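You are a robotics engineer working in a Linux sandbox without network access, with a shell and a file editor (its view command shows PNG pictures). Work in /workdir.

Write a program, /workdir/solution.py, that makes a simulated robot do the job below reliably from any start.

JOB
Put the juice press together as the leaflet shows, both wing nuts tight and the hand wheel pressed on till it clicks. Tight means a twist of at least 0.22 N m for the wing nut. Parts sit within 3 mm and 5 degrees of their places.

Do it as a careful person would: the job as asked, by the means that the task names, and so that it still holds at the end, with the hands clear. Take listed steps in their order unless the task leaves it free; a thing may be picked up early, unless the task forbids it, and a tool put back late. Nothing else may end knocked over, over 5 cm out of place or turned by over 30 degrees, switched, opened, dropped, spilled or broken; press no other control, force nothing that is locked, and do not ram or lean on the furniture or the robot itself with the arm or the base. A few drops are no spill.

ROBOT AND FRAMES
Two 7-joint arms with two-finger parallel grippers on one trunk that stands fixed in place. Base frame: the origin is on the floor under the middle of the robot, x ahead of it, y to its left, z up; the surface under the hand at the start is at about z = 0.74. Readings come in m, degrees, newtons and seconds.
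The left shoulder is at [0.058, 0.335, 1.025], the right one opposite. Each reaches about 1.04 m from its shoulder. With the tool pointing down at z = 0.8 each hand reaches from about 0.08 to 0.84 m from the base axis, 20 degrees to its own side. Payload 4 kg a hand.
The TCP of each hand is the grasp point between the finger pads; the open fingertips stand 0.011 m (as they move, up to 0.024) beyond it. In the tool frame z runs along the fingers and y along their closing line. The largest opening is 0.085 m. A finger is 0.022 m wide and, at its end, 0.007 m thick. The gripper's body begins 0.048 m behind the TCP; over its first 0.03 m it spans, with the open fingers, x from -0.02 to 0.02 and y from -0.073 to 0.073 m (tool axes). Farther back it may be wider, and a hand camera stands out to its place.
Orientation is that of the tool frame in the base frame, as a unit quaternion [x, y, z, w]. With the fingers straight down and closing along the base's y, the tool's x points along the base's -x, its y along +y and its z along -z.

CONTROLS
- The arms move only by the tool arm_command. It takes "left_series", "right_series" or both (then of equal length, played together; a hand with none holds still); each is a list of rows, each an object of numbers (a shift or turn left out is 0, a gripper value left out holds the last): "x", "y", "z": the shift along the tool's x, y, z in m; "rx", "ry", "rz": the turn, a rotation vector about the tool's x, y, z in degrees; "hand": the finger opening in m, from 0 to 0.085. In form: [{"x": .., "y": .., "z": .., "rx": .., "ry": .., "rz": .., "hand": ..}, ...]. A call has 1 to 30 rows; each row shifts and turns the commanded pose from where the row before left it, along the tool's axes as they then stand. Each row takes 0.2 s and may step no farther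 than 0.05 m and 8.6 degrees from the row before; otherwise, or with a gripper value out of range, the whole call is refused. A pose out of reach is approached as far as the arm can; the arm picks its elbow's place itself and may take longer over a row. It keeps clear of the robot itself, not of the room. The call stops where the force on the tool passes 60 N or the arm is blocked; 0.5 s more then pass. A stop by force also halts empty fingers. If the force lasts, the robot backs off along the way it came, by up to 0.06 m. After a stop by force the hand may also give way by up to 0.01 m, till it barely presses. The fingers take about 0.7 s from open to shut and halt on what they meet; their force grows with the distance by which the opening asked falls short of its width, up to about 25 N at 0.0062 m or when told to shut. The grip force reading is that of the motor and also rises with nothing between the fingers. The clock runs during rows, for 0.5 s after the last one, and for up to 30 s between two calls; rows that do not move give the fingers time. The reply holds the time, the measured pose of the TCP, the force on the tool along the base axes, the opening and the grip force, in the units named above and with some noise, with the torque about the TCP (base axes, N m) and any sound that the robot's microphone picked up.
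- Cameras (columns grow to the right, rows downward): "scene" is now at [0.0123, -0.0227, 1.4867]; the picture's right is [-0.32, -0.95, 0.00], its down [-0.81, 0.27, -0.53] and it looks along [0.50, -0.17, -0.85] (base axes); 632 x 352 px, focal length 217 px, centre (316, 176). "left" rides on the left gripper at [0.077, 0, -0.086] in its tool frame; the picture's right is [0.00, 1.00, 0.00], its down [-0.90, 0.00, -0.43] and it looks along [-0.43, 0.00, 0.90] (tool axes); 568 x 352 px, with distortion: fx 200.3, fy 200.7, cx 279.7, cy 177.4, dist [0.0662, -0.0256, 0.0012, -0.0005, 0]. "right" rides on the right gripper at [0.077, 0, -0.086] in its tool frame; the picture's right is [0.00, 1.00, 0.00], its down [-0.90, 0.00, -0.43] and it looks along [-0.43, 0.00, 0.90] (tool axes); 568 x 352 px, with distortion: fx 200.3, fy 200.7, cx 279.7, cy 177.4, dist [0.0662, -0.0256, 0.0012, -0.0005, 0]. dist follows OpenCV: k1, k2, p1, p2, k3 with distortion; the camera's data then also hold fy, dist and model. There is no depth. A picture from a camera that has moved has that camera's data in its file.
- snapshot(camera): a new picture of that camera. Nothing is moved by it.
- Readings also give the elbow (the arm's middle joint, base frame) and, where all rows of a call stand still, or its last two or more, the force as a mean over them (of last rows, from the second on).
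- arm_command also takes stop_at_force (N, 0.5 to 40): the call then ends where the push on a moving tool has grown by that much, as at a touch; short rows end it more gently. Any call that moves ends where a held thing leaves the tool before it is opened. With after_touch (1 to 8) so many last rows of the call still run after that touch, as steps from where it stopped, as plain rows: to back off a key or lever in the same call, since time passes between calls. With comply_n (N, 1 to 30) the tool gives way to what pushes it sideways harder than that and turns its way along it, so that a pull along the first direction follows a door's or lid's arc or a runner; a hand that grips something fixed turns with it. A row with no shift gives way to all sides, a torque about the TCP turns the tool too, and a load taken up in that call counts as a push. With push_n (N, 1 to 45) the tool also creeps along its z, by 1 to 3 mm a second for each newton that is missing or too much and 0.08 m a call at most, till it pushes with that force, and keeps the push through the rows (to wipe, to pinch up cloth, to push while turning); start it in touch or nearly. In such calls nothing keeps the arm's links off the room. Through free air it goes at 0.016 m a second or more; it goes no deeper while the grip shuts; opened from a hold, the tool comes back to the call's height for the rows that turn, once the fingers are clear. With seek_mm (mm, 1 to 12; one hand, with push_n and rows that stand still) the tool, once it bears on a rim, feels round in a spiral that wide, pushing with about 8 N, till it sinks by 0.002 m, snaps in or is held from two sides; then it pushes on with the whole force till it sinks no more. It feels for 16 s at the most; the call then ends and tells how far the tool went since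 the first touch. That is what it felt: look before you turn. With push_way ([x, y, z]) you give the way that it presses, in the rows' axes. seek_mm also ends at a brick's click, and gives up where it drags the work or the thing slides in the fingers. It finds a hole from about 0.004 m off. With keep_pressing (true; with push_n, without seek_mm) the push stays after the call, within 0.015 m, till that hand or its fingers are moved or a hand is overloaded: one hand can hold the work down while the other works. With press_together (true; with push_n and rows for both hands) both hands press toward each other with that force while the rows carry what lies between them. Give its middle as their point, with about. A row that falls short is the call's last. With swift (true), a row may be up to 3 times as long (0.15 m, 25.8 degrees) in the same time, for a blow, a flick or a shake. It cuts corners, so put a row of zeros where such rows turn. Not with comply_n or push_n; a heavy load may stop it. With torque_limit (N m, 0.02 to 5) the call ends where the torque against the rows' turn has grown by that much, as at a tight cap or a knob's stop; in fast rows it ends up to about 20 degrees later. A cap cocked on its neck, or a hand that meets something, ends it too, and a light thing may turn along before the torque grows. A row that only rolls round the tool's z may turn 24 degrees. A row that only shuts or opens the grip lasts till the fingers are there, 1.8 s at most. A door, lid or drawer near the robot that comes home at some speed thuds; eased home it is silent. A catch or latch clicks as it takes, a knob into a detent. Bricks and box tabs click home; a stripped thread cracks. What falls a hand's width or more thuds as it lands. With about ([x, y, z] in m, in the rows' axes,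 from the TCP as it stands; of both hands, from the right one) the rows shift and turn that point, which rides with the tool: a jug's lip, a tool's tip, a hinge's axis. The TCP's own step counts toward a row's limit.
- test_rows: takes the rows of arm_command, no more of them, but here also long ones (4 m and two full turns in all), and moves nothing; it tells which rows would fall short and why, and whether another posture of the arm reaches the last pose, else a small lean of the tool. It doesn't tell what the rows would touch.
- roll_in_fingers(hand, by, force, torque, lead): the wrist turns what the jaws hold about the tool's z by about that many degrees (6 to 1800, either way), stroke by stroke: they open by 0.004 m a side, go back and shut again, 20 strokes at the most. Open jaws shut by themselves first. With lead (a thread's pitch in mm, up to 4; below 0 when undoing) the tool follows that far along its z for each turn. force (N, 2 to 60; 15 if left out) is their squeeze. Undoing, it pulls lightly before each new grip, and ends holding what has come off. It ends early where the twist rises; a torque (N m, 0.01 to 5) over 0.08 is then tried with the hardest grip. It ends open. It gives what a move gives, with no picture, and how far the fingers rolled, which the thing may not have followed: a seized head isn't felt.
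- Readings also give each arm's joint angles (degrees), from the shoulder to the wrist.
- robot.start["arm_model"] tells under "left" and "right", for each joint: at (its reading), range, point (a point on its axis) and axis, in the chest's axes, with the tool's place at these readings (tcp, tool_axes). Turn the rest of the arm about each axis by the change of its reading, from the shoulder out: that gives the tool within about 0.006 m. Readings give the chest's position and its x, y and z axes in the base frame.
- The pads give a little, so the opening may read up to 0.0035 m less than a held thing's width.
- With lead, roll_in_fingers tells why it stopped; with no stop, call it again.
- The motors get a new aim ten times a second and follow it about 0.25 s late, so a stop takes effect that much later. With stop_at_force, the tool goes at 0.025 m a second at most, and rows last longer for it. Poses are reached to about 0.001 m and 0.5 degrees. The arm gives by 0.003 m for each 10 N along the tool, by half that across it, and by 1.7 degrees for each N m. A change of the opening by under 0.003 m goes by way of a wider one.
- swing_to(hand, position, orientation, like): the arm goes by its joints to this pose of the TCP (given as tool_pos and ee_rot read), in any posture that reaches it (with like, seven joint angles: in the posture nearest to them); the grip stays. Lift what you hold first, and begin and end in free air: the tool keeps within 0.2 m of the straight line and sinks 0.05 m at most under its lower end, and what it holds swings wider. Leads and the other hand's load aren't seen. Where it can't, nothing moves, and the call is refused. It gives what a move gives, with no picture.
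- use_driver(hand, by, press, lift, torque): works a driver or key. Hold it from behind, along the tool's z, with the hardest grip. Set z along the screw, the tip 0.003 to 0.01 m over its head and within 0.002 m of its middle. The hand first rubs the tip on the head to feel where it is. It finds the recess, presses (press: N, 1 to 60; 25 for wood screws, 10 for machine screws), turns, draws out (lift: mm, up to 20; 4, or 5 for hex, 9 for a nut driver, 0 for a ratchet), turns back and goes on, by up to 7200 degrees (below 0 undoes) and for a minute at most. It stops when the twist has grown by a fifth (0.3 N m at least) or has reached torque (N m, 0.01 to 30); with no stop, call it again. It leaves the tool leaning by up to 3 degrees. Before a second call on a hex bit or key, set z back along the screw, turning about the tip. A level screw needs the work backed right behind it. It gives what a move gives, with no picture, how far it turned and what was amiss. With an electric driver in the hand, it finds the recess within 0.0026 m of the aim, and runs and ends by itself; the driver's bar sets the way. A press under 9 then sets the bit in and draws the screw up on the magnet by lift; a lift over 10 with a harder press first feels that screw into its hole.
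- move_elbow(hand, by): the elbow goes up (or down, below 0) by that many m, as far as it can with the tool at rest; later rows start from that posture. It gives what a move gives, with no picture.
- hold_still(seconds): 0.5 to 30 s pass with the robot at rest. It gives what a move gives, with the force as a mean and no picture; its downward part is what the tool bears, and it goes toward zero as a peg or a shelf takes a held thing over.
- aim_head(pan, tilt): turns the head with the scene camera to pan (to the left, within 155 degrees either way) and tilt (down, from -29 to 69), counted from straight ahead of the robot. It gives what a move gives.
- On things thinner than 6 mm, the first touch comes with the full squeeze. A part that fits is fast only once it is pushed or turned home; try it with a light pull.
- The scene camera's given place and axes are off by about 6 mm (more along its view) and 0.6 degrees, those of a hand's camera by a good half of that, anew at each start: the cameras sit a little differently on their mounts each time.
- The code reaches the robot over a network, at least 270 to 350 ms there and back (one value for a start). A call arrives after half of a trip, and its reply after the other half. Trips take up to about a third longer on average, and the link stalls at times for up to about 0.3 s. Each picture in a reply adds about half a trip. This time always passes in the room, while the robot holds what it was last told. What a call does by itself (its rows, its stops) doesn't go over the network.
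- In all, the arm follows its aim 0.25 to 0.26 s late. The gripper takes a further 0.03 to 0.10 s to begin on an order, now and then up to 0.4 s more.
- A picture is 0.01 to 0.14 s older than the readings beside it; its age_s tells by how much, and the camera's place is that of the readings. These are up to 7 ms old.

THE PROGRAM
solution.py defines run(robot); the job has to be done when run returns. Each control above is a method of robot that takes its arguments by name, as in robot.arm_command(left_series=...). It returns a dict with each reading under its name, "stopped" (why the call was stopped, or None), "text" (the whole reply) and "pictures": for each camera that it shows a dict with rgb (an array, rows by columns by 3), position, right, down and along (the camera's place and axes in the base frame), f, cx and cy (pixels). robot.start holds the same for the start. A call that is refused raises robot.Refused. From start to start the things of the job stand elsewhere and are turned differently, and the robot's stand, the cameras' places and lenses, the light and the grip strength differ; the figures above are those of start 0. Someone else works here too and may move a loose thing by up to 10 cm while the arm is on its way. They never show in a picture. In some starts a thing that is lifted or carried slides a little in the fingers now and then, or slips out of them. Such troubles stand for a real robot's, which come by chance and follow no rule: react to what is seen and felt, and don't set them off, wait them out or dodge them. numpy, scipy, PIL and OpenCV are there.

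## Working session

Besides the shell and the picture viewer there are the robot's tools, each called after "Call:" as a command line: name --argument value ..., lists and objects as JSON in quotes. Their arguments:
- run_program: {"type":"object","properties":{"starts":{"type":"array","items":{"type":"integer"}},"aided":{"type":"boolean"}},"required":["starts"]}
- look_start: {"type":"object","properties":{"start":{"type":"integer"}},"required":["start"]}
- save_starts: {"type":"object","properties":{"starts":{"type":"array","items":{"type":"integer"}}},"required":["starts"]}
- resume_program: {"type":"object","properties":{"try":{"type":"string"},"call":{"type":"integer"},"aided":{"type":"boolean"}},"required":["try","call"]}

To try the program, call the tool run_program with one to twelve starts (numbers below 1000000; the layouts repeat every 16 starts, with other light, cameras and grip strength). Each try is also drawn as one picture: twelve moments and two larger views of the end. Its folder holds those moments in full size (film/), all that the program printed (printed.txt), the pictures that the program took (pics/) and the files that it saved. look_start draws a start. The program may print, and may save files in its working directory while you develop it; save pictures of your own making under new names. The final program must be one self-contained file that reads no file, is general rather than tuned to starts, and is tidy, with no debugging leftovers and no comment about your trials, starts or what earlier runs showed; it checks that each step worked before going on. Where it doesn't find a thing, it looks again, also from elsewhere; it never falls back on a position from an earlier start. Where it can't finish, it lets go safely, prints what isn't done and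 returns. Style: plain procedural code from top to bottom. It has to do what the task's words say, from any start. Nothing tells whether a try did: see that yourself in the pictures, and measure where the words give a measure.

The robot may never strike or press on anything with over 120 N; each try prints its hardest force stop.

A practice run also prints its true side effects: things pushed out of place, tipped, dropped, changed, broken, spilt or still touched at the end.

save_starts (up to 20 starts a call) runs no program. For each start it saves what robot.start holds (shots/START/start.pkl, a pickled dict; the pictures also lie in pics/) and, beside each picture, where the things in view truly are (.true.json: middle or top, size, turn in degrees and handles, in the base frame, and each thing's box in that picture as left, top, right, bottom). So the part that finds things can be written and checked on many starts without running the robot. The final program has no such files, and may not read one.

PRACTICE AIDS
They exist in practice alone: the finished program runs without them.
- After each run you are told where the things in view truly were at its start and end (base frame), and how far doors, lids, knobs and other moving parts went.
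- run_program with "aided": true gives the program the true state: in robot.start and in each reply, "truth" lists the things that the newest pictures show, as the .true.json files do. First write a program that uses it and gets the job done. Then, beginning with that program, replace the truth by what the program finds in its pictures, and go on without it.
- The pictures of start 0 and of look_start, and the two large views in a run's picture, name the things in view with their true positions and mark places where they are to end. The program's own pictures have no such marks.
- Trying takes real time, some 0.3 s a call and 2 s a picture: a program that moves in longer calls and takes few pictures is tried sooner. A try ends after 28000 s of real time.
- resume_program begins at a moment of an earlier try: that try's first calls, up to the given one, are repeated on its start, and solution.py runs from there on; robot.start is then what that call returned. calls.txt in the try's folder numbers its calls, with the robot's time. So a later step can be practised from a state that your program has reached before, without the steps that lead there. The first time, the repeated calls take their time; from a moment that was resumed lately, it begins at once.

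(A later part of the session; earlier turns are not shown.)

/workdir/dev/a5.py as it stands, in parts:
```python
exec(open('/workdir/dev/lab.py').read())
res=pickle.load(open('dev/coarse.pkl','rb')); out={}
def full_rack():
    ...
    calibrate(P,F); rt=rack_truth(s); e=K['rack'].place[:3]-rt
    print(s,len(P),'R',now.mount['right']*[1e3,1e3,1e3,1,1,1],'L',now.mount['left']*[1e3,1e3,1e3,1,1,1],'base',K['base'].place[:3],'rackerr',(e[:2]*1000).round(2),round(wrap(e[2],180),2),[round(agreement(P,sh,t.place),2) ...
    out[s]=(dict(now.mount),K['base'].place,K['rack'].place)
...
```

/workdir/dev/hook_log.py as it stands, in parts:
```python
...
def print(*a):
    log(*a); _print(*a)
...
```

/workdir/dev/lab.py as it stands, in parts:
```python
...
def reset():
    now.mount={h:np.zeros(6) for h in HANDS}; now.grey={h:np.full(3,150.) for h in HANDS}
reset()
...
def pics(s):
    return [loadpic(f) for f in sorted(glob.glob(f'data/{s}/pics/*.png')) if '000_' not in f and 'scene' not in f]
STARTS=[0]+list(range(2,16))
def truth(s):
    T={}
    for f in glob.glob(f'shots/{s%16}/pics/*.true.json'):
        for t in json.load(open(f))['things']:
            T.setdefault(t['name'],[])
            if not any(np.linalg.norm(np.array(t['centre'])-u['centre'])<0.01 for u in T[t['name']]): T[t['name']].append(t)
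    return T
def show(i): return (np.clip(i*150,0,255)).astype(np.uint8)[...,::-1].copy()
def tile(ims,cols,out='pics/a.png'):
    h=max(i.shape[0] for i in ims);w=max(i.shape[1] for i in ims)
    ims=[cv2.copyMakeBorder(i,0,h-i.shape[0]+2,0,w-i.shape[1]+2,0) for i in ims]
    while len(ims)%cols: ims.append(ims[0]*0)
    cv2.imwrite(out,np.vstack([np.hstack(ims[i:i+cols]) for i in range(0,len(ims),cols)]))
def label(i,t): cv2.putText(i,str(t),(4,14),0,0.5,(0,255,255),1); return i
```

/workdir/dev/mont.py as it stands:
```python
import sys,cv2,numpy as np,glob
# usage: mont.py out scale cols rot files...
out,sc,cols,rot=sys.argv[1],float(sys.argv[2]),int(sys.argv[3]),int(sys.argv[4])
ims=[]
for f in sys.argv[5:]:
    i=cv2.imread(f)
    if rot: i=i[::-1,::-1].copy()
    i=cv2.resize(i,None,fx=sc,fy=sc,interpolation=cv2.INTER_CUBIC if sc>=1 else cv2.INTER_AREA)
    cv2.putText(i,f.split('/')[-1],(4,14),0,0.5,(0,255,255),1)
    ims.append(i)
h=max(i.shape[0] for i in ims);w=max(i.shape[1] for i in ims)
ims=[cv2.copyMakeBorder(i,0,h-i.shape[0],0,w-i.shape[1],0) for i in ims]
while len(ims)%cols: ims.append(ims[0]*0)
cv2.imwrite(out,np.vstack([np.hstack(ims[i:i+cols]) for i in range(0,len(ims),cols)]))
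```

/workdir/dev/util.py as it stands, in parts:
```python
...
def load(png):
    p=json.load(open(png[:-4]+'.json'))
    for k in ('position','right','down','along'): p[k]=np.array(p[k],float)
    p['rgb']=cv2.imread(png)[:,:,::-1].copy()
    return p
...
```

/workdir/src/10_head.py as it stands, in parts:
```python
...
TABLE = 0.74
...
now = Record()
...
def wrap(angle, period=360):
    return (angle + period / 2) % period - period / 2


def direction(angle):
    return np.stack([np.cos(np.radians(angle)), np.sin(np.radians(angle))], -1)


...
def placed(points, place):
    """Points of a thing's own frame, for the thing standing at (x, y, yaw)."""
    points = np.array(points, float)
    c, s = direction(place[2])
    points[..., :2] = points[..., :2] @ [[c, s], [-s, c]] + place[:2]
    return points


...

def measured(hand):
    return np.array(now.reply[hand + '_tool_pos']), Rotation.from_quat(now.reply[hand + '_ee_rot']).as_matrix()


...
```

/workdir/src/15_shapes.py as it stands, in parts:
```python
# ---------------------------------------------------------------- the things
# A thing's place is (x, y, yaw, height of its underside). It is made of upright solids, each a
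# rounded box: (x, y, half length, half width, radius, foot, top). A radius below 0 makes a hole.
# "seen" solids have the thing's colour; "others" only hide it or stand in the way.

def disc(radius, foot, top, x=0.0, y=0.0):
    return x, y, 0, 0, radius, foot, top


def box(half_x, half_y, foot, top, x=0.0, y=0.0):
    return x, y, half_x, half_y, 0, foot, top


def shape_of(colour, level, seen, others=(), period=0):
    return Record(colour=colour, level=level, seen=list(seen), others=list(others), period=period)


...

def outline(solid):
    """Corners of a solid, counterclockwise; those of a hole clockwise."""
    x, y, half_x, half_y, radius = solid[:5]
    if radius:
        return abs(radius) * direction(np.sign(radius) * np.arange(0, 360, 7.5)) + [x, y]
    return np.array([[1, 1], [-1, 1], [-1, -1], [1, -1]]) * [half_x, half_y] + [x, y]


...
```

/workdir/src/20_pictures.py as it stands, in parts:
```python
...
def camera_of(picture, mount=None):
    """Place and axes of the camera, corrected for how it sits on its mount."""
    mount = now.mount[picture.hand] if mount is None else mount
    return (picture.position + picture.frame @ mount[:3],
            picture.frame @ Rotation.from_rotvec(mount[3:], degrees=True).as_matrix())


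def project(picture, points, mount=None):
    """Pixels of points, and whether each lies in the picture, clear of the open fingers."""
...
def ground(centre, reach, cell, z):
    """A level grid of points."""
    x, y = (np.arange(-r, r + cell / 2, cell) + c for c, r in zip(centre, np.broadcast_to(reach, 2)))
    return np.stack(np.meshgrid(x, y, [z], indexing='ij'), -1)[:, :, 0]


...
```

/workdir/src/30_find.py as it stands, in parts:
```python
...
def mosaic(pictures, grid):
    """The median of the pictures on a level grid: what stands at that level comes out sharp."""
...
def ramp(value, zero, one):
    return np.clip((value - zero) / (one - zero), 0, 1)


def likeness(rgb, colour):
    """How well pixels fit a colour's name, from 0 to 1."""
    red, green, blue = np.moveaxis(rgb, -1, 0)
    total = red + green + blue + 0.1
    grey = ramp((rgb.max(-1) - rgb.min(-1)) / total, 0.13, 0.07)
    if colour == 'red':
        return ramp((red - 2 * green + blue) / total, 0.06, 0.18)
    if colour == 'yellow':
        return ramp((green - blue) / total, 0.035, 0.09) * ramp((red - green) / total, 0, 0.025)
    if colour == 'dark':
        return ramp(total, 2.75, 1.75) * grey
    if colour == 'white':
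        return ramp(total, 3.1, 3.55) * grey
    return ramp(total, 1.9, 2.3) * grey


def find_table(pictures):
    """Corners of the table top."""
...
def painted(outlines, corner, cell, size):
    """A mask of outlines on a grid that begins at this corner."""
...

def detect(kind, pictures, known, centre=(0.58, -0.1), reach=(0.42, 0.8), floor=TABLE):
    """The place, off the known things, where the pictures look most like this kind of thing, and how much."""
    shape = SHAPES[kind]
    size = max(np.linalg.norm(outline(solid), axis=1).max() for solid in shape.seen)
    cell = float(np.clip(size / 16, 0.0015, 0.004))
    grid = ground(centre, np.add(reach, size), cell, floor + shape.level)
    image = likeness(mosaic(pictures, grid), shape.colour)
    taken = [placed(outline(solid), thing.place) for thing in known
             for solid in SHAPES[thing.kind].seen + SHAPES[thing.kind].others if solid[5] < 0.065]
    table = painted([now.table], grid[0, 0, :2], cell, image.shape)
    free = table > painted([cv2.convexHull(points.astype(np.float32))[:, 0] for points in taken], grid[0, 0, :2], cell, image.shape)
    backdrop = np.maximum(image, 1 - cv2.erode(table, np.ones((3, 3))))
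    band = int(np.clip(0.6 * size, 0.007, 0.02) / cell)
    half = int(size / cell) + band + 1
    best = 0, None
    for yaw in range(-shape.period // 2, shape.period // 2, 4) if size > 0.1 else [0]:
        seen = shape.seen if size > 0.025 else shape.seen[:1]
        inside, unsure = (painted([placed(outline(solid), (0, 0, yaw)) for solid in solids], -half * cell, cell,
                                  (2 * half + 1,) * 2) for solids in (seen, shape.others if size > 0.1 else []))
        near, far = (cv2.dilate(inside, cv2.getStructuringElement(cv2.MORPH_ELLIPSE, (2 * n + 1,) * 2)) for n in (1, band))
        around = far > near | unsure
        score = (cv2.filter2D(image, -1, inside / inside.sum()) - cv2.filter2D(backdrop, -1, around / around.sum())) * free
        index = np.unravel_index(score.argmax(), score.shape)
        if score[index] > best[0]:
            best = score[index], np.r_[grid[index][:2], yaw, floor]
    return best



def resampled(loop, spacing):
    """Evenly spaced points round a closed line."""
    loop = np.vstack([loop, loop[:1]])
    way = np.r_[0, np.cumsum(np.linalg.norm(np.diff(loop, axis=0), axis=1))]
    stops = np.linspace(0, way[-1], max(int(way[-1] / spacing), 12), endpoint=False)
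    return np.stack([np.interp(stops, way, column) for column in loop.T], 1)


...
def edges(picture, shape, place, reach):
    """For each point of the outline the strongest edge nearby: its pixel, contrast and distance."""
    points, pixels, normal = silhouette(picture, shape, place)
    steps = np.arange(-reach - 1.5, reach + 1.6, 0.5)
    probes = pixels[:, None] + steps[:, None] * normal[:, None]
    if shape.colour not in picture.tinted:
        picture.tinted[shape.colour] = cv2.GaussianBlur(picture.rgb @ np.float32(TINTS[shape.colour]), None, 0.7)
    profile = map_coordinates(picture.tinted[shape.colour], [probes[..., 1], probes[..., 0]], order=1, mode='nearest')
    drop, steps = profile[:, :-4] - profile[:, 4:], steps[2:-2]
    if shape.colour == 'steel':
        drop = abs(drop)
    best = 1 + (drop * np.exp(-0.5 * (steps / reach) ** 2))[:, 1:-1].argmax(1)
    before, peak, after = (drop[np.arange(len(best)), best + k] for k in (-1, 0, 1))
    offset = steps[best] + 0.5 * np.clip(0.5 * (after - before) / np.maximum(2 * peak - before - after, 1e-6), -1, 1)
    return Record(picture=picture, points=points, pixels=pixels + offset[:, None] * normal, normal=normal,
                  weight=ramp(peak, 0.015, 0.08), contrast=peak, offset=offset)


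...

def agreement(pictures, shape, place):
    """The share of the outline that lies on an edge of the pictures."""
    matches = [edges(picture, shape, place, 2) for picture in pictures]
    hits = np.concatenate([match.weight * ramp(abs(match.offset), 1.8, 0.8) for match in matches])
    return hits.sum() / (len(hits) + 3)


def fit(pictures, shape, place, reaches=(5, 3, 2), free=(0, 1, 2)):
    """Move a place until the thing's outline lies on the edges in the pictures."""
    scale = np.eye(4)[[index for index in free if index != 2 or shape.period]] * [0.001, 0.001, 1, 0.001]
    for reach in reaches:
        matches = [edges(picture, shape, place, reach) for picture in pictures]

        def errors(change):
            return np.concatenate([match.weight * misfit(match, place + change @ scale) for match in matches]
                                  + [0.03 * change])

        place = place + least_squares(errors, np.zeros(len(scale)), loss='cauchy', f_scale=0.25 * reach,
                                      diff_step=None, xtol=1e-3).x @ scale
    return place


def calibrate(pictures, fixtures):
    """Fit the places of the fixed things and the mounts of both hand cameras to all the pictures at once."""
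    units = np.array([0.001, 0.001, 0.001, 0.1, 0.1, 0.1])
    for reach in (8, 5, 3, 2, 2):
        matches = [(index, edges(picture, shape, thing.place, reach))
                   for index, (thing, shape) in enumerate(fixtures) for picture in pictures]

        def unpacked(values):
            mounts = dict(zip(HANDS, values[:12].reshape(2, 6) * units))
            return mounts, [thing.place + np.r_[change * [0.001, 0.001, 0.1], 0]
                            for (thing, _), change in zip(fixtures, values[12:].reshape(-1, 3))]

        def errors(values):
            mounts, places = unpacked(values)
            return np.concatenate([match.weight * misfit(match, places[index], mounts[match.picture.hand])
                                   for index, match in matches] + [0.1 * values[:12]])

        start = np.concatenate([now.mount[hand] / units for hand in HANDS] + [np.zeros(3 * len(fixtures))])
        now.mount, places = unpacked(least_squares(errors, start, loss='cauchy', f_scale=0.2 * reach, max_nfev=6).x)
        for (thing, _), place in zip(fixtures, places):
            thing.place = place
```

```bash
cd /workdir && python - <<'E'
import re
s=open('src/20_pictures.py').read()
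s=s.replace('''    """Place and axes of the camera, corrected for how it sits on its mount."""
    mount = now.mount[picture.hand] if mount is None else mount
    return (picture.position + picture.frame @ mount[:3],
            picture.frame @ Rotation.from_rotvec(mount[3:], degrees=True).as_matrix())''','''    """Place and axes of the camera, corrected for its shift and turn on the mount and for the arm's offset."""
    mount = now.mount[picture.hand] if mount is None else mount
    return (picture.position + picture.frame @ mount[:3] + [*mount[6:], 0],
            picture.frame @ Rotation.from_rotvec(mount[3:6], degrees=True).as_matrix())''')
open('src/20_pictures.py','w').write(s)
s=open('src/30_find.py').read()
s=s.replace("units = np.array([0.001, 0.001, 0.001, 0.1, 0.1, 0.1])","units = np.array([0.001, 0.001, 0.001, 0.1, 0.1, 0.1, 0.001, 0.001])")
s=s.replace("values[:12].reshape(2, 6)","values[:16].reshape(2, 8)").replace("values[12:]","values[16:]").replace("0.1 * values[:12]","0.15 * values[:16]")
s=s.replace("    return best\n\n\n\n","    return best\n\n\n")
open('src/30_find.py','w').write(s)
s=open('src/10_head.py').read()
s=s.replace('''    return np.array(now.reply[hand + '_tool_pos']), Rotation''','''    return np.add(now.reply[hand + '_tool_pos'], [*now.mount[hand][6:], 0]), Rotation''')
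s=s.replace('''def measured(hand):
    return np.add(now.reply[hand + '_tool_pos'], [*now.mount[hand][6:], 0]), Rotation.from_quat(now.reply[hand + '_ee_rot']).as_matrix()''','''def measured(hand):
    position = np.add(now.reply[hand + '_tool_pos'], [*now.mount[hand][6:], 0])
    return position, Rotation.from_quat(now.reply[hand + '_ee_rot']).as_matrix()''')
open('src/10_head.py','w').write(s)
E
sed -i 's/np.zeros(6)/np.zeros(8)/' dev/lab.py
sed -i 's/\[1e3,1e3,1e3,1,1,1\]/[1e3,1e3,1e3,1,1,1,1e3,1e3]/g; s/\[round(agreement(P,sh,t.place),2) for/[round(float(agreement(P,sh,t.place)),2) for/' dev/a5.py
sed -i "s/^res=pickle/np.set_printoptions(precision=1)\nres=pickle/; s/K\['base'\].place\[:3\],'rackerr'/K['base'].place[:3]*[1e3,1e3,10],'rackerr'/" dev/a5.py
python dev/a5.py 2>&1 | cut -c1-220 | tail -16
cat > dev/b1.py <<'E'
exec(open('/workdir/dev/lab.py').read())
cal=pickle.load(open('dev/calib.pkl','rb')); res=pickle.load(open('dev/coarse.pkl','rb'))
def crop(p,c,r,k=200):
    px,sh=project(p,np.array(c)); d=np.linalg.norm(p.position-c); n=r*p.fx/d*1.1
    M=np.array([[k/n/2,0,k/2-px[0]*k/n/2],[0,k/n/2,k/2-px[1]*k/n/2]])
    return cv2.warpAffine(show(p.rgb),M,(k,k),flags=cv2.INTER_CUBIC),bool(sh),d
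if __name__=='__main__':
  ims=[]
  for s in (0,3,9,12,11):
    reset(); P=pics(s); now.mount=cal[s][0]; T=truth(s)
    for n,r in (('juice strainer',0.035),('drain plate',0.07)):
        c=np.array(T[n][0]['centre']); cs=sorted([x for x in (crop(p,c,r) for p in P) if x[1]],key=lambda x:x[2])
        ims+=[label(x[0],f'{s} {x[2]:.2f}') for x in [cs[0],cs[1],cs[len(cs)//2],cs[-3]]]
  tile(ims,8)
E
python dev/b1.py
```

```text
0 23 R [-1.1  1.  -1.  -0.3 -0.  -0.1 -0.3 -0.4] L [-0.6 -0.4  4.6  0.1  0.1 -0.   0.3  0.4] base [ 470.4 -260.4   -0.2] rackerr [ 0.4 -0.3] -0.06 [0.96, 0.9] 3
2 23 R [ 2.  -2.4 -6.1  0.2  0.  -0.3 -0.4 -0.3] L [-2.9  1.5  4.3 -0.  -0.1  0.1  0.4  0.3] base [ 470.1 -160.     0.3] rackerr [-0.  -0.3] 0.04 [0.96, 0.91] 3
3 23 R [-0.4  1.7  7.1 -0.4  0.1  0.2  0.1  0.5] L [-2.1  0.4 -2.   0.   0.   0.1 -0.1 -0.5] base [ 469.3 -210.    -0.2] rackerr [-0.6 -0.1] 0.02 [0.95, 0.88] 3
4 23 R [ 2.8 -2.  -5.  -0.2  0.1 -0.4  0.5 -0.4] L [ 0.3  2.7  0.6 -0.3 -0.2  0.2 -0.5  0.4] base [ 569.3 -209.1    0.2] rackerr [-0.7  0.9] -0.16 [0.92, 0.9] 3
5 23 R [ 2.6 -1.4  1.5 -0.5  0.1  0.1 -0.6 -0.2] L [ 1.4  1.6 -3.5 -0.1  0.1 -0.2  0.6  0.2] base [ 571.1 -260.1    0.1] rackerr [ 1.  -0.3] 0.06 [0.96, 0.91] 3
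6 23 R [-0.3 -2.2 -0.4 -0.3 -0.3 -0.3  0.4 -0.1] L [-1.7  0.9 -2.   0.1 -0.  -0.1 -0.4  0.1] base [ 519.6 -259.4   -0. ] rackerr [-0.6  0.2] 0.03 [0.94, 0.86] 3
7 23 R [-0.1  0.4  2.3 -0.3  0.  -0.2  0.6  0.5] L [-0.4  0.8  7.6  0.1  0.   0.2 -0.6 -0.5] base [ 469.8 -209.8    0.6] rackerr [-0.4  0.1] 0.1 [0.95, 0.87] 3
8 23 R [ 0.3 -3.4  5.4 -0.   0.1  0.2 -0.4  0.1] L [ 1.7 -1.9  2.8 -0.3  0.2  0.1  0.4 -0.1] base [ 470.9 -210.3    0.3] rackerr [ 0.7 -0.2] -0.1 [0.96, 0.93] 3
9 23 R [ 0.9 -4.5  1.7 -0.2 -0.1  0.6  0.7 -0.3] L [ 1.2 -1.9 -4.8 -0.4 -0.2  0.2 -0.7  0.3] base [ 519.6 -159.3    0. ] rackerr [-0.2  0.9] -0.12 [0.96, 0.91] 3
10 23 R [ 0.  -1.7 -0.5  0.1 -0.2 -0.2 -0.   0.4] L [-3.1 -2.5 -3.4 -0.2 -0.2  0.4  0.  -0.4] base [ 569.8 -209.9   -0.2] rackerr [-0.4 -0.1] 0.12 [0.95, 0.88] 3
11 23 R [-0.3 -0.3  3.4 -0.1  0.3 -0.  -0.2  0.7] L [-1.4 -1.1  0.2  0.1  0.1  0.2  0.2 -0.7] base [ 470.3 -211.2    0.1] rackerr [ 0.3 -1.1] 0.49 [0.96, 0.91] 3
12 23 R [ 0.9 -2.9 -2.3 -0.4 -0.1  0.   0.7  0.2] L [ 1.3 -0.3  1.9 -0.   0.3 -0.3 -0.7 -0.2] base [ 469.7 -209.2    0.3] rackerr [-0.6  0.8] 0.03 [0.95, 0.92] 3
13 23 R [-3.   1.5  6.8  0.  -0.3 -0.1  0.4 -0.2] L [ 2.2  1.1  1.5 -0.2  0.1 -0.1 -0.4  0.2] base [ 570.1 -259.     0. ] rackerr [-0.   1.2] -0.03 [0.96, 0.92] 3
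14 23 R [-1.7 -3.  -1.5  0.   0.1  0.2 -0.3 -0.4] L [ 3.1  2.7  8.3 -0.1  0.   0.5  0.3  0.4] base [ 470.8 -210.3    0.2] rackerr [ 0.8 -0.3] 0.12 [0.96, 0.89] 3
15 23 R [ 0.1  3.4  3.  -0.1 -0.1 -0.3  0.5 -0.5] L [-3.4  0.1  1.3  0.  -0.3 -0.  -0.5  0.5] base [ 470.2 -158.9    0.1] rackerr [0.1 1.2] 0.01 [0.96, 0.91] 3
```

View /workdir/pics/a.png

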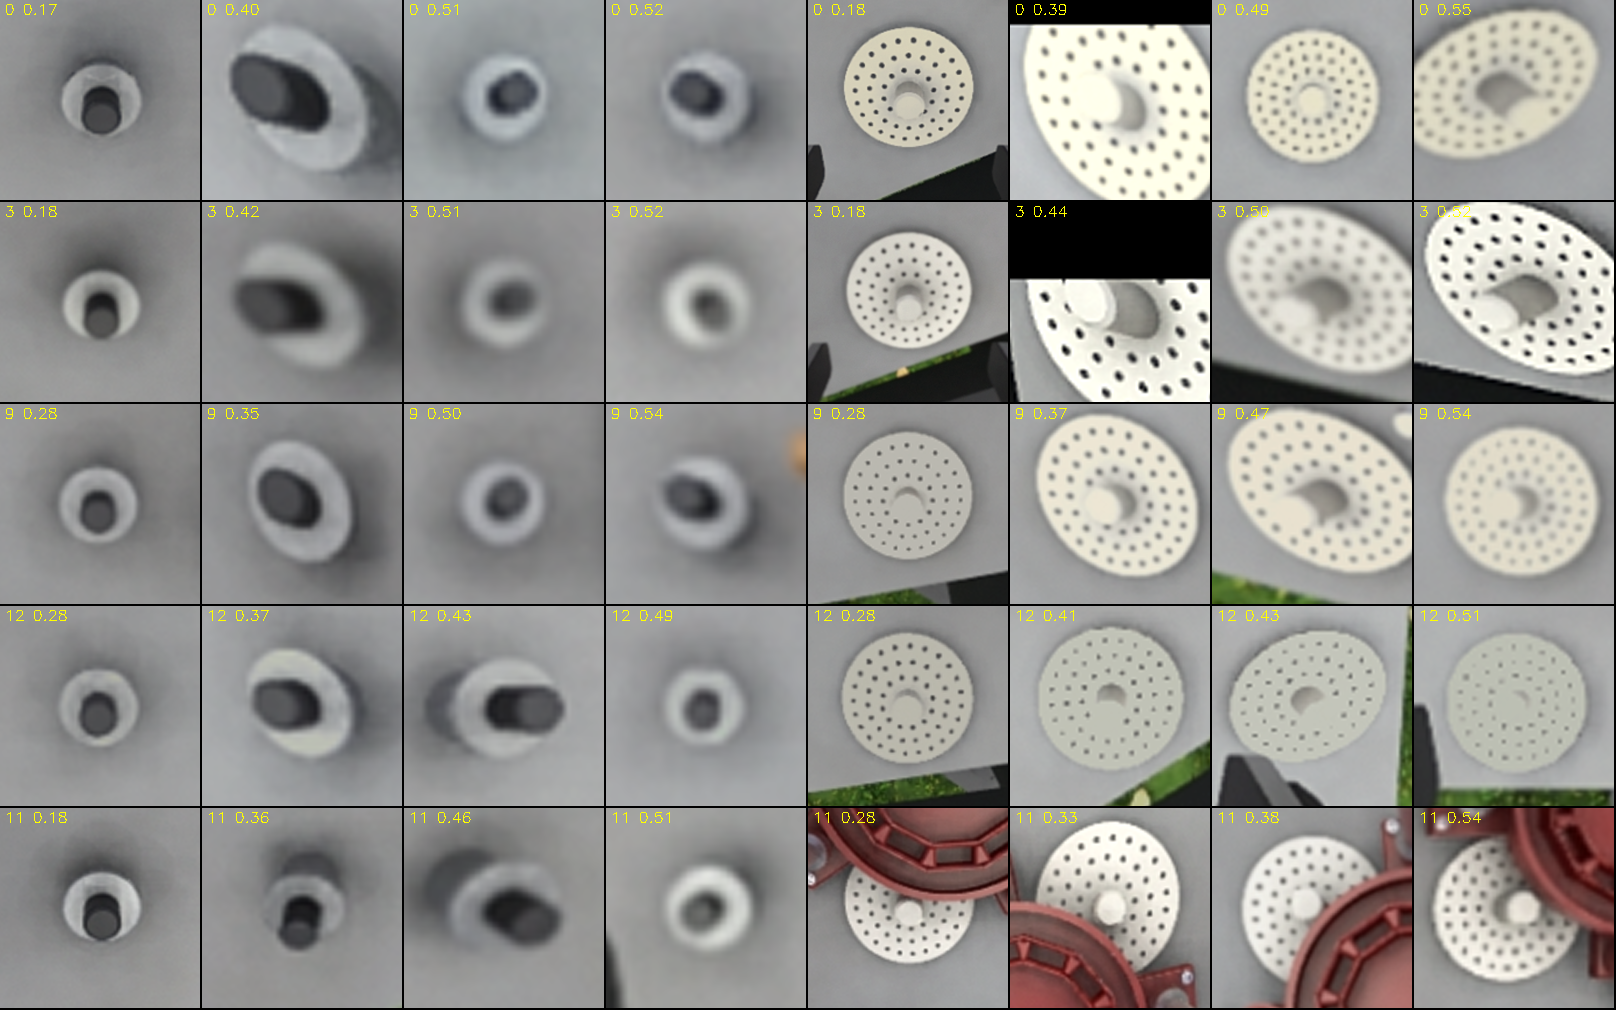

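```bash
cd /workdir && ls runs/004_start1/pics | grep png | tr '\n' ' '; cat > dev/b2.py <<'E'
__name__='x'
exec(open('/workdir/dev/b1.py').read())
ims=[]
for s in (0,5,9,13):
    reset(); P=pics(s); now.mount=cal[s][0]; T=truth(s)
    for n,r in (('basket hoop',0.09),('press head',0.16)):
        c=np.array(T[n][0]['centre']); cs=sorted([x for x in (crop(p,c,r,300) for p in P) if x[1]],key=lambda x:x[2])
        ims+=[label(x[0],f'{s} {x[2]:.2f}') for x in [cs[0],cs[1],cs[len(cs)//2]]]
tile(ims,6)
E
python dev/b2.py; python dev/mont.py pics/b.png 1 3 0 $(ls runs/004_start1/pics/*.png | awk -F/ '{n=substr($NF,1,3)+0; if (n>=63 && n<=88) print}')
```

```text
000_left.png 000_right.png 000_scene.png 006_right.png 011_right.png 016_right.png 021_right.png 026_right.png 031_right.png 036_right.png 042_right.png 047_right.png 052_right.png 058_right.png 063_right.png 068_right.png 073_right.png 079_right.png 083_right.png 088_right.png 095_right.png 099_right.png 105_right.png 110_left.png 114_left.png 119_left.png 124_left.png 128_left.png 133_left.png 139_left.png 144_left.png 148_left.png 
```

View /workdir/pics/a.png

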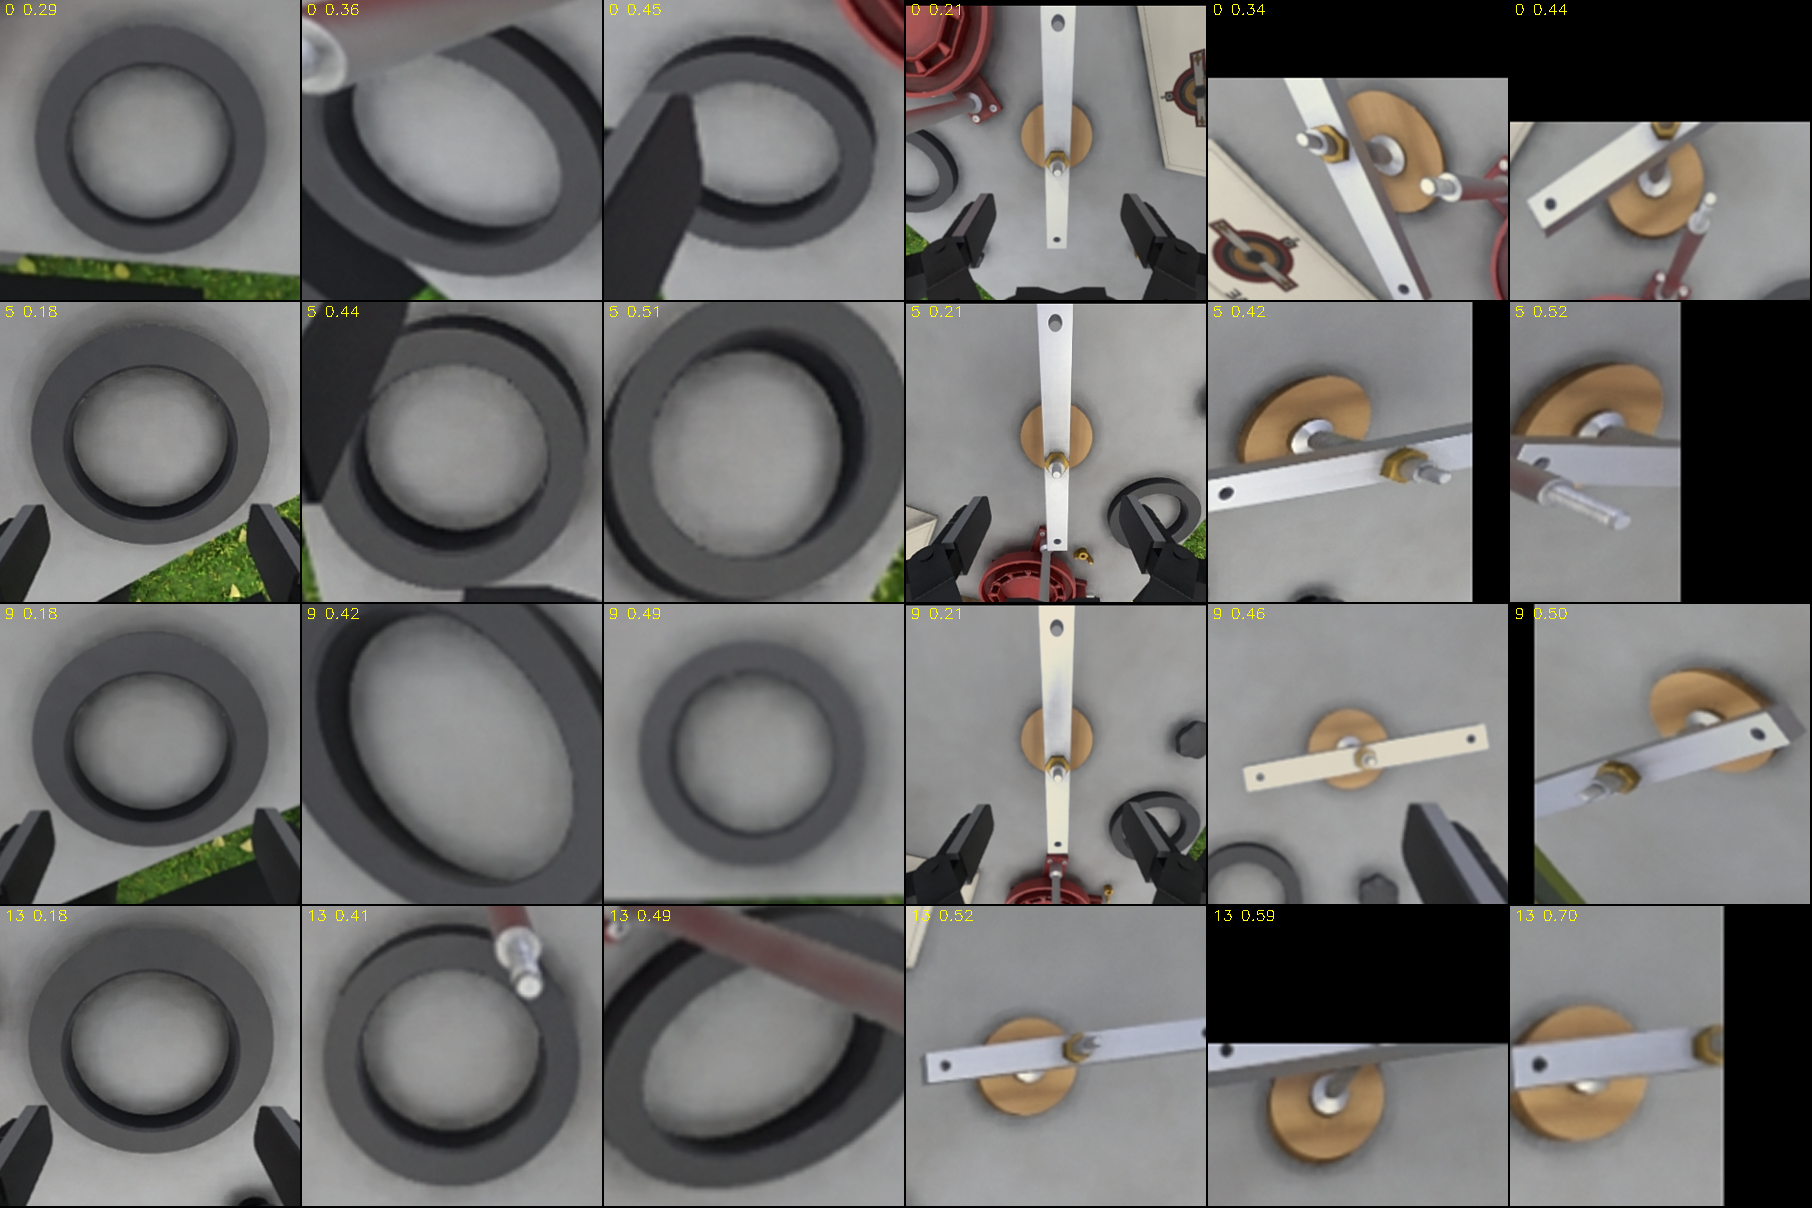

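View /workdir/pics/b.png

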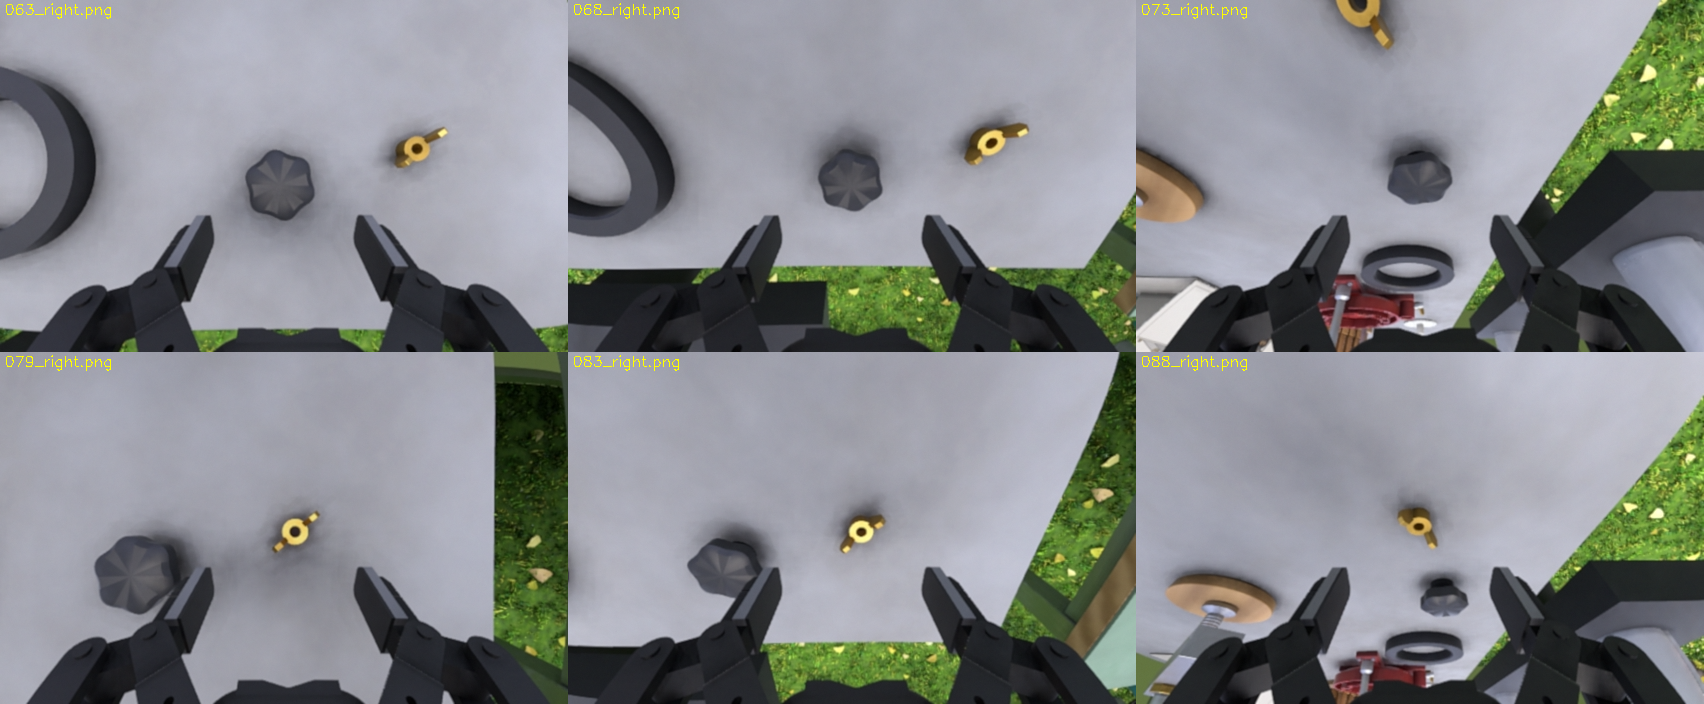

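```bash
cd /workdir && python - <<'E'
s=open('src/15_shapes.py').read()
a=s.index("# A thing's place"); b=s.index("def disc(")
s=s[:a]+'''# A thing's place is (x, y, yaw, height of its underside). It is made of upright solids, each a
# rounded box: (x, y, half length, half width, radius, foot, top). A radius below 0 makes a hole.
# The "patch" solids show the thing's colour at its "level"; they and the "marks" have outlines that
# can be fitted; "others" only hide these or stand in the way. Turned by "period" it looks the same.

'''+s[b:]
a=s.index("def shape_of"); b=s.index("def outline")
s=s[:a]+'''def shape_of(colour, level, patch, marks=(), others=(), period=0, tint=None):
    return Record(colour=colour, level=level, patch=patch, seen=[*patch, *marks], others=list(others), period=period,
                  tint=tint or colour)


POST, SOCKET, POCKET, RIM = 0.112, 0.1067, 0.062, 0.092
SLOTS = [(0.04 * column - 0.1, 0.07 * row - 0.035) for row in range(2) for column in range(6)]
BOARD = box(0.1243, 0.0546, 0, 0.0106)
SLOT_WALLS = [box(0.116, 0.009, 0.012, 0.026, 0, y) for y in (-0.035, 0.035)]
SHAPES = {
    'base': shape_of('red', 0.03, period=360, patch=[
        disc(RIM, 0.0205, 0.0387), box(0.0217, 0.1343, 0, 0.011), box(0.036, 0.0193, 0, 0.016, -0.086),
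        disc(0.017, 0.012, 0.0378, -SOCKET)], others=[
        disc(0.072, 0.02, 0.042), box(0.015, 0.005, 0.012, 0.024, -0.135),
        *(solid for y in (-POST, POST) for solid in (disc(0.012, 0.012, 0.034, 0, y), disc(0.008, 0.034, 0.196, 0, y)))]),
    'rack': shape_of('yellow', 0.010, [BOARD], others=SLOT_WALLS, period=180),
    'full rack': shape_of('yellow', 0.010, [BOARD], [box(0.0114, 0.0045, 0.012, 0.1086, x, y) for x, y in SLOTS],
                          SLOT_WALLS, period=180),
    'leaflet': shape_of('white', 0.008, [box(0.012, 0.21, 0, 0.04, 0.012)], period=360, others=[
        box(0.075 - 0.0125 * k, 0.22, 0, 0.043 * (k + 1), 0.085 + 0.0125 * k) for k in range(6)]),
    'drain plate': shape_of('white', 0.005, [disc(0.0505, 0, 0.005)], others=[disc(0.011, 0.005, 0.030)]),
    'strainer': shape_of('dark', 0.029, [disc(0.007, 0.017, 0.034)]),
    'stave': shape_of('yellow', 0.09, [box(0.012, 0.005, 0, 0.1)], period=180),
    'hoop': shape_of('dark', 0.012, [disc(0.073, 0, 0.018), disc(-0.051, 0, 0.015)]),
    'press head': shape_of('yellow', 0.010, [disc(0.0495, 0, 0.014)], period=180, tint='any', marks=[
        box(0.128, 0.013, 0.070, 0.086), disc(-0.0051, 0.086, 0.086, POST), disc(-0.0051, 0.086, 0.086, -POST)],
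        others=[disc(0.012, 0.014, 0.116)]),
    'wing nut': shape_of('yellow', 0.008, [disc(0.0095, 0, 0.010)], period=180, marks=[
        box(0.006, 0.002, 0.006, 0.018, x) for x in (-0.015, 0.015)]),
    'hand wheel': shape_of('dark', 0.020, [disc(0.0257, 0.014, 0.024)], period=60, marks=[disc(0.013, 0, 0.014)] + [
        disc(0.008, 0.014, 0.024, *0.0207 * direction(angle)) for angle in range(0, 360, 60)]),
}
TINTS = {'red': [(1, -2, 1)], 'yellow': [(0, 1, -1)], 'dark': [(-0.6, -0.4, 0)], 'white': [(0.3, 0.4, 0.3)],
         'any': [(0.3, 0.4, 0.3), (-0.3, -0.4, -0.3), (0, 1, -1)]}


'''+s[b:]
open('src/15_shapes.py','w').write(s)

s=open('src/30_find.py').read()
a=s.index("def detect("); b=s.index("def resampled")
s=s[:a]+'''def spots(kind, pictures, known, centre, reach, floor):
    """Places, off the known things, where the pictures have this kind of thing's patch of colour; the best first."""
    shape = SHAPES[kind]
    size = max(np.linalg.norm(outline(solid), axis=1).max() for solid in shape.patch)
    cell = float(np.clip(size / 16, 0.0015, 0.004))
    grid = ground(centre, np.add(reach, size), cell, floor + shape.level)
    image = likeness(mosaic(pictures, grid), shape.colour)
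    taken = [placed(outline(solid), thing.place) for thing in known
             for solid in SHAPES[thing.kind].seen + SHAPES[thing.kind].others if solid[4] >= 0 and solid[5] < 0.065]
    table = painted([now.table], grid[0, 0, :2], cell, image.shape)
    free = table > painted(taken, grid[0, 0, :2], cell, image.shape)
    backdrop = np.maximum(image, 1 - cv2.erode(table, np.ones((3, 3))))
    band = int(np.clip(0.6 * size, 0.007, 0.02) / cell)
    half = int(size / cell) + band + 1
    boxy = any(solid[2] for solid in shape.patch)
    best, yaws = np.zeros((2, *image.shape))
    for yaw in range(0, shape.period, 4) if boxy else [0]:
        inside, unsure = (painted([placed(outline(solid), (0, 0, yaw)) for solid in solids], -half * cell, cell,
                                  (2 * half + 1,) * 2) for solids in (shape.patch, shape.others if boxy else []))
        near, far = (cv2.dilate(inside, cv2.getStructuringElement(cv2.MORPH_ELLIPSE, (2 * n + 1,) * 2)) for n in (1, band))
        around = far > near | unsure
        score = (cv2.filter2D(image, -1, inside / inside.sum()) - cv2.filter2D(backdrop, -1, around / around.sum())) * free
        yaws[score > best] = yaw
        best = np.maximum(best, score)
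    peaks = (best == cv2.dilate(best, np.ones((half | 1,) * 2))) & (best > max(0.1, 0.45 * best.max()))
    return sorted(((score, np.r_[point[:2], yaw, floor]) for score, point, yaw in zip(best[peaks], grid[peaks], yaws[peaks])),
                  key=lambda spot: -spot[0])


'''+s[b:]
a=s.index("    if shape.colour not in picture.tinted"); b=s.index("    best = 1 + (drop")
s=s[:a]+'''    drops = []
    for tint in TINTS[shape.tint]:
        if tint not in picture.tinted:
            picture.tinted[tint] = cv2.GaussianBlur(picture.rgb @ np.float32(tint), None, 0.7)
        profile = map_coordinates(picture.tinted[tint], [probes[..., 1], probes[..., 0]], order=1, mode='nearest')
        drops.append(profile[:, :-4] - profile[:, 4:])
    drop, steps = np.max(drops, axis=0), steps[2:-2]
'''+s[b:]
s=s.replace('''def agreement(pictures, shape, place):
    """The share of the outline that lies on an edge of the pictures."""
    matches = [edges(picture, shape, place, 2) for picture in pictures]
    hits = np.concatenate([match.weight * ramp(abs(match.offset), 1.8, 0.8) for match in matches])''','''def agreement(pictures, shape, place, reach=2):
    """The share of the outline that lies on an edge of the pictures."""
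    matches = [edges(picture, shape, place, reach) for picture in pictures]
    hits = np.concatenate([match.weight * ramp(abs(match.offset) / reach, 0.9, 0.3) for match in matches])''')
s=s.replace("f_scale=0.25 * reach,\n                                      diff_step=None, xtol=1e-3)","f_scale=0.25 * reach,\n                                      max_nfev=6)")
a=s.index("def calibrate(")
s=s[:a]+'''def showing(pictures, place, count=6):
    """The nearest of the pictures that show a place."""
    point = place[[0, 1, 3]]
    return sorted((picture for picture in pictures if project(picture, point)[1]),
                  key=lambda picture: np.linalg.norm(picture.position - point))[:count]


def find(kind, pictures, known, centre=(0.58, -0.1), reach=(0.42, 0.8), floor=TABLE):
    """The place where both colour and outline fit this kind of thing best, and how well, from 0 to 1."""
    shape = SHAPES[kind]
    best = 0, None
    for colour_score, place in spots(kind, pictures, known, centre, reach, floor)[:6]:
        near = showing(pictures, place)
        if not near or np.sqrt(colour_score) < best[0]:
            continue
        if shape.period:
            turns = [place + [0, 0, yaw, 0] for yaw in range(0, shape.period, 3 if kind == 'press head' else 10)]
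            place = max(turns, key=lambda turned: agreement(near[:3], shape, turned, 4))
        place = fit(near, shape, place)
        score = np.sqrt(colour_score) * agreement(near, shape, place)
        if score > best[0]:
            best = score, place
    return best


'''+s[a:]
s=s.replace('''    if colour == 'white':
        return ramp(total, 3.1, 3.55) * grey''','''    if colour == 'white':
        return ramp(total, 2.9, 3.55) * grey''')
open('src/30_find.py','w').write(s)
E
cat > dev/b3.py <<'E'
exec(open('/workdir/dev/lab.py').read())
cal=pickle.load(open('dev/calib.pkl','rb')); res={}
def staves_in(rack): return [Record(kind='stave',place=np.r_[placed(xy,rack),rack[2],0.752]) for xy in SLOTS]
for s in ([int(a) for a in sys.argv[1:]] or STARTS):
    reset(); t0=time.time(); P=[p for p in pics(s) if p.position[2]>1.05]; T=truth(s); line_=f'{s:2d} '; now.table=find_table(P[:8]); known=[]
    for k in ('base','leaflet','rack'):
        sc,pl=spots(k,P[:8],known,(0.58,-0.1),(0.42,0.8),TABLE)[0]; known.append(Record(kind=k,place=pl))
    line_+=f'L{known[1].place[:3].round(2)} '
    now.mount,known[0].place,known[2].place=cal[s]
    for name,tn in (('hoop','basket hoop'),('press head','press head'),('drain plate','drain plate'),('hand wheel',0),('wing nut',0),('wing nut',0),('strainer','juice strainer')):
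        sc,pl=find(name,P,known); known.append(Record(kind=name,place=pl))
        sc2,pl2=find(name,P,known)
        e=f"e{1000*np.linalg.norm(pl[:2]-T[tn][0]['centre'][:2]):.1f}" if tn else ''
        if name=='press head': e+=f" {wrap(pl[2]-T[tn][0]['yaw'],180):.1f}"
        line_+=f"{name[-5:]} {sc:.2f}/{sc2:.2f} {e} | "
    res[s]=known; print(line_,round(time.time()-t0),flush=True)
if len(sys.argv)==1: pickle.dump(res,open('dev/world.pkl','wb'))
E
python dev/b3.py
```

```text
 0 L[  0.68  -0.39 356.  ] hoop 0.87/0.06 e1.1 |  head 0.62/0.09 e0.3 0.1 | plate 0.14/0.13 e883.7 | wheel 0.55/0.32  | g nut 0.65/0.62  | g nut 0.62/0.57  | ainer 0.75/0.31 e0.6 |  17
 2 L[  0.64  -0.19 356.  ] hoop 0.79/0.06 e1.0 |  head 0.62/0.14 e0.9 -0.2 | plate 0.61/0.10 e0.6 | wheel 0.63/0.37  | g nut 0.67/0.59  | g nut 0.59/0.52  | ainer 0.72/0.33 e0.3 |  17
 3 L[  0.71  -0.24 356.  ] hoop 0.78/0.07 e1.7 |  head 0.37/0.10 e0.8 4.2 | plate 0.61/0.09 e0.2 | wheel 0.53/0.40  | g nut 0.66/0.59  | g nut 0.59/0.59  | ainer 0.66/0.44 e1.2 |  17
 4 L[ 0.8 -0.2  4. ] hoop 0.81/0.10 e3.1 |  head 0.52/0.10 e1.5 0.3 | plate 0.60/0.08 e1.4 | wheel 0.57/0.31  | g nut 0.69/0.64  | g nut 0.64/0.47  | ainer 0.76/0.23 e1.1 |  17
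 5 L[  0.8   -0.15 352.  ] hoop 0.85/0.10 e2.1 |  head 0.60/0.12 e0.6 0.2 | plate 0.81/0.08 e1.0 | wheel 0.56/0.32  | g nut 0.71/0.61  | g nut 0.61/0.22  | ainer 0.79/0.27 e1.2 |  18
 6 L[  0.74  -0.16 356.  ] hoop 0.84/0.09 e1.3 |  head 0.79/0.08 e2.0 0.2 | plate 0.85/0.07 e0.8 | wheel 0.48/0.17  | g nut 0.69/0.66  | g nut 0.66/0.66  | ainer 0.67/0.46 e0.7 |  16
 7 L[  0.66  -0.17 344.  ] hoop 0.77/0.10 e1.2 |  head 0.70/0.10 e1.3 -0.7 | plate 0.67/0.09 e0.3 | wheel 0.47/0.22  | g nut 0.68/0.61  | g nut 0.61/0.58  | ainer 0.75/0.41 e0.4 |  17
 8 L[ 0.71 -0.32  4.  ] hoop 0.85/0.13 e2.5 |  head 0.65/0.10 e0.8 -0.0 | plate 0.69/0.12 e1.6 | wheel 0.58/0.30  | g nut 0.63/0.29  | g nut 0.29/0.29  | ainer 0.82/0.36 e1.0 |  16
 9 L[  0.71  -0.02 348.  ] hoop 0.85/0.08 e2.1 |  head 0.57/0.10 e1.9 -0.2 | plate 0.71/0.08 e0.6 | wheel 0.52/0.36  | g nut 0.72/0.70  | g nut 0.70/0.19  | ainer 0.76/0.33 e1.0 |  18
10 L[ 0.8 -0.3  0. ] hoop 0.83/0.08 e1.3 |  head 0.53/0.11 e0.9 0.2 | plate 0.59/0.09 e1.0 | wheel 0.50/0.31  | g nut 0.65/0.65  | g nut 0.65/0.63  | ainer 0.73/0.42 e0.4 |  18
11 L[ 0.71 -0.28  4.  ] hoop 0.84/0.06 e1.2 |  head 0.60/0.13 e0.5 -0.3 | plate 0.43/0.15 e1.1 | wheel 0.55/0.33  | g nut 0.71/0.66  | g nut 0.66/0.43  | ainer 0.73/0.37 e1.2 |  17
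12 L[ 0.65 -0.36  8.  ] hoop 0.82/0.08 e1.9 |  head 0.59/0.10 e1.5 -0.5 | plate 0.11/0.11 e720.4 | wheel 0.52/0.26  | g nut 0.70/0.65  | g nut 0.65/0.64  | ainer 0.73/0.47 e0.9 |  16
13 L[ 0.82 -0.36  0.  ] hoop 0.76/0.08 e2.3 |  head 0.55/0.09 e2.8 -0.3 | plate 0.61/0.09 e0.8 | wheel 0.53/0.32  | g nut 0.64/0.56  | g nut 0.56/0.27  | ainer 0.75/0.25 e1.6 |  15
14 L[ 0.71 -0.22  4.  ] hoop 0.84/0.07 e2.0 |  head 0.58/0.13 e0.3 0.4 | plate 0.74/0.11 e1.0 | wheel 0.54/0.37  | g nut 0.65/0.63  | g nut 0.63/0.58  | ainer 0.69/0.38 e0.9 |  16
15 L[  0.72  -0.1  356.  ] hoop 0.87/0.11 e3.0 |  head 0.70/0.10 e2.6 -0.0 | plate 0.58/0.08 e1.6 | wheel 0.58/0.32  | g nut 0.57/0.55  | g nut 0.55/0.51  | ainer 0.86/0.38 e1.3 |  17
```

```bash
cd /workdir && cat > dev/b4.py <<'E'
exec(open('/workdir/dev/lab.py').read())
cal=pickle.load(open('dev/calib.pkl','rb')); W=pickle.load(open('dev/world.pkl','rb')); ims=[]
for s in (0,12,8):
    reset(); P=[p for p in pics(s) if p.position[2]>1.05]; T=truth(s); now.table=find_table(P[:8]); now.mount=cal[s][0]
    g=ground((0.58,-0.1),(0.42,0.8),0.002,0.745); m=mosaic(P,g); px=lambda p:((p-g[0,0,:2])[:,::-1]/0.002).round().astype(np.int32)
    im=show(m); cv2.polylines(im,[px(now.table)],1,(255,0,0))
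    for t in W[s]: cv2.polylines(im,[px(placed(outline(o),t.place)) for o in SHAPES[t.kind].seen],1,(0,255,0))
    ims+=[im[::-1,::-1].copy(),show(np.repeat(likeness(m,'white' if s!=8 else 'yellow')[...,None],3,2))[::-1,::-1].copy()]
    c=T['drain plate'][0]['centre']; print(c, np.median(mosaic(P,ground(c[:2],0.03,0.002,0.745)),axis=(0,1)), now.grey)
tile(ims,2)
E
python dev/b4.py
```

```text
[0.311, 0.102, 0.755] [1.475  1.4586 1.3217] {'right': array([160.543 , 161.79  , 175.7412], dtype=float32), 'left': array([168.5005, 173.5293, 198.0879], dtype=float32)}
[0.287, 0.222, 0.755] [1.2773 1.2982 1.2224] {'right': array([199.3848, 189.5   , 200.252 ], dtype=float32), 'left': array([220.1865, 218.1372, 232.793 ], dtype=float32)}
[0.328, -0.13, 0.755] [1.4957 1.4767 1.4152] {'right': array([144.1826, 142.2109, 147.1562], dtype=float32), 'left': array([163.3516, 162.0547, 166.    ], dtype=float32)}
```

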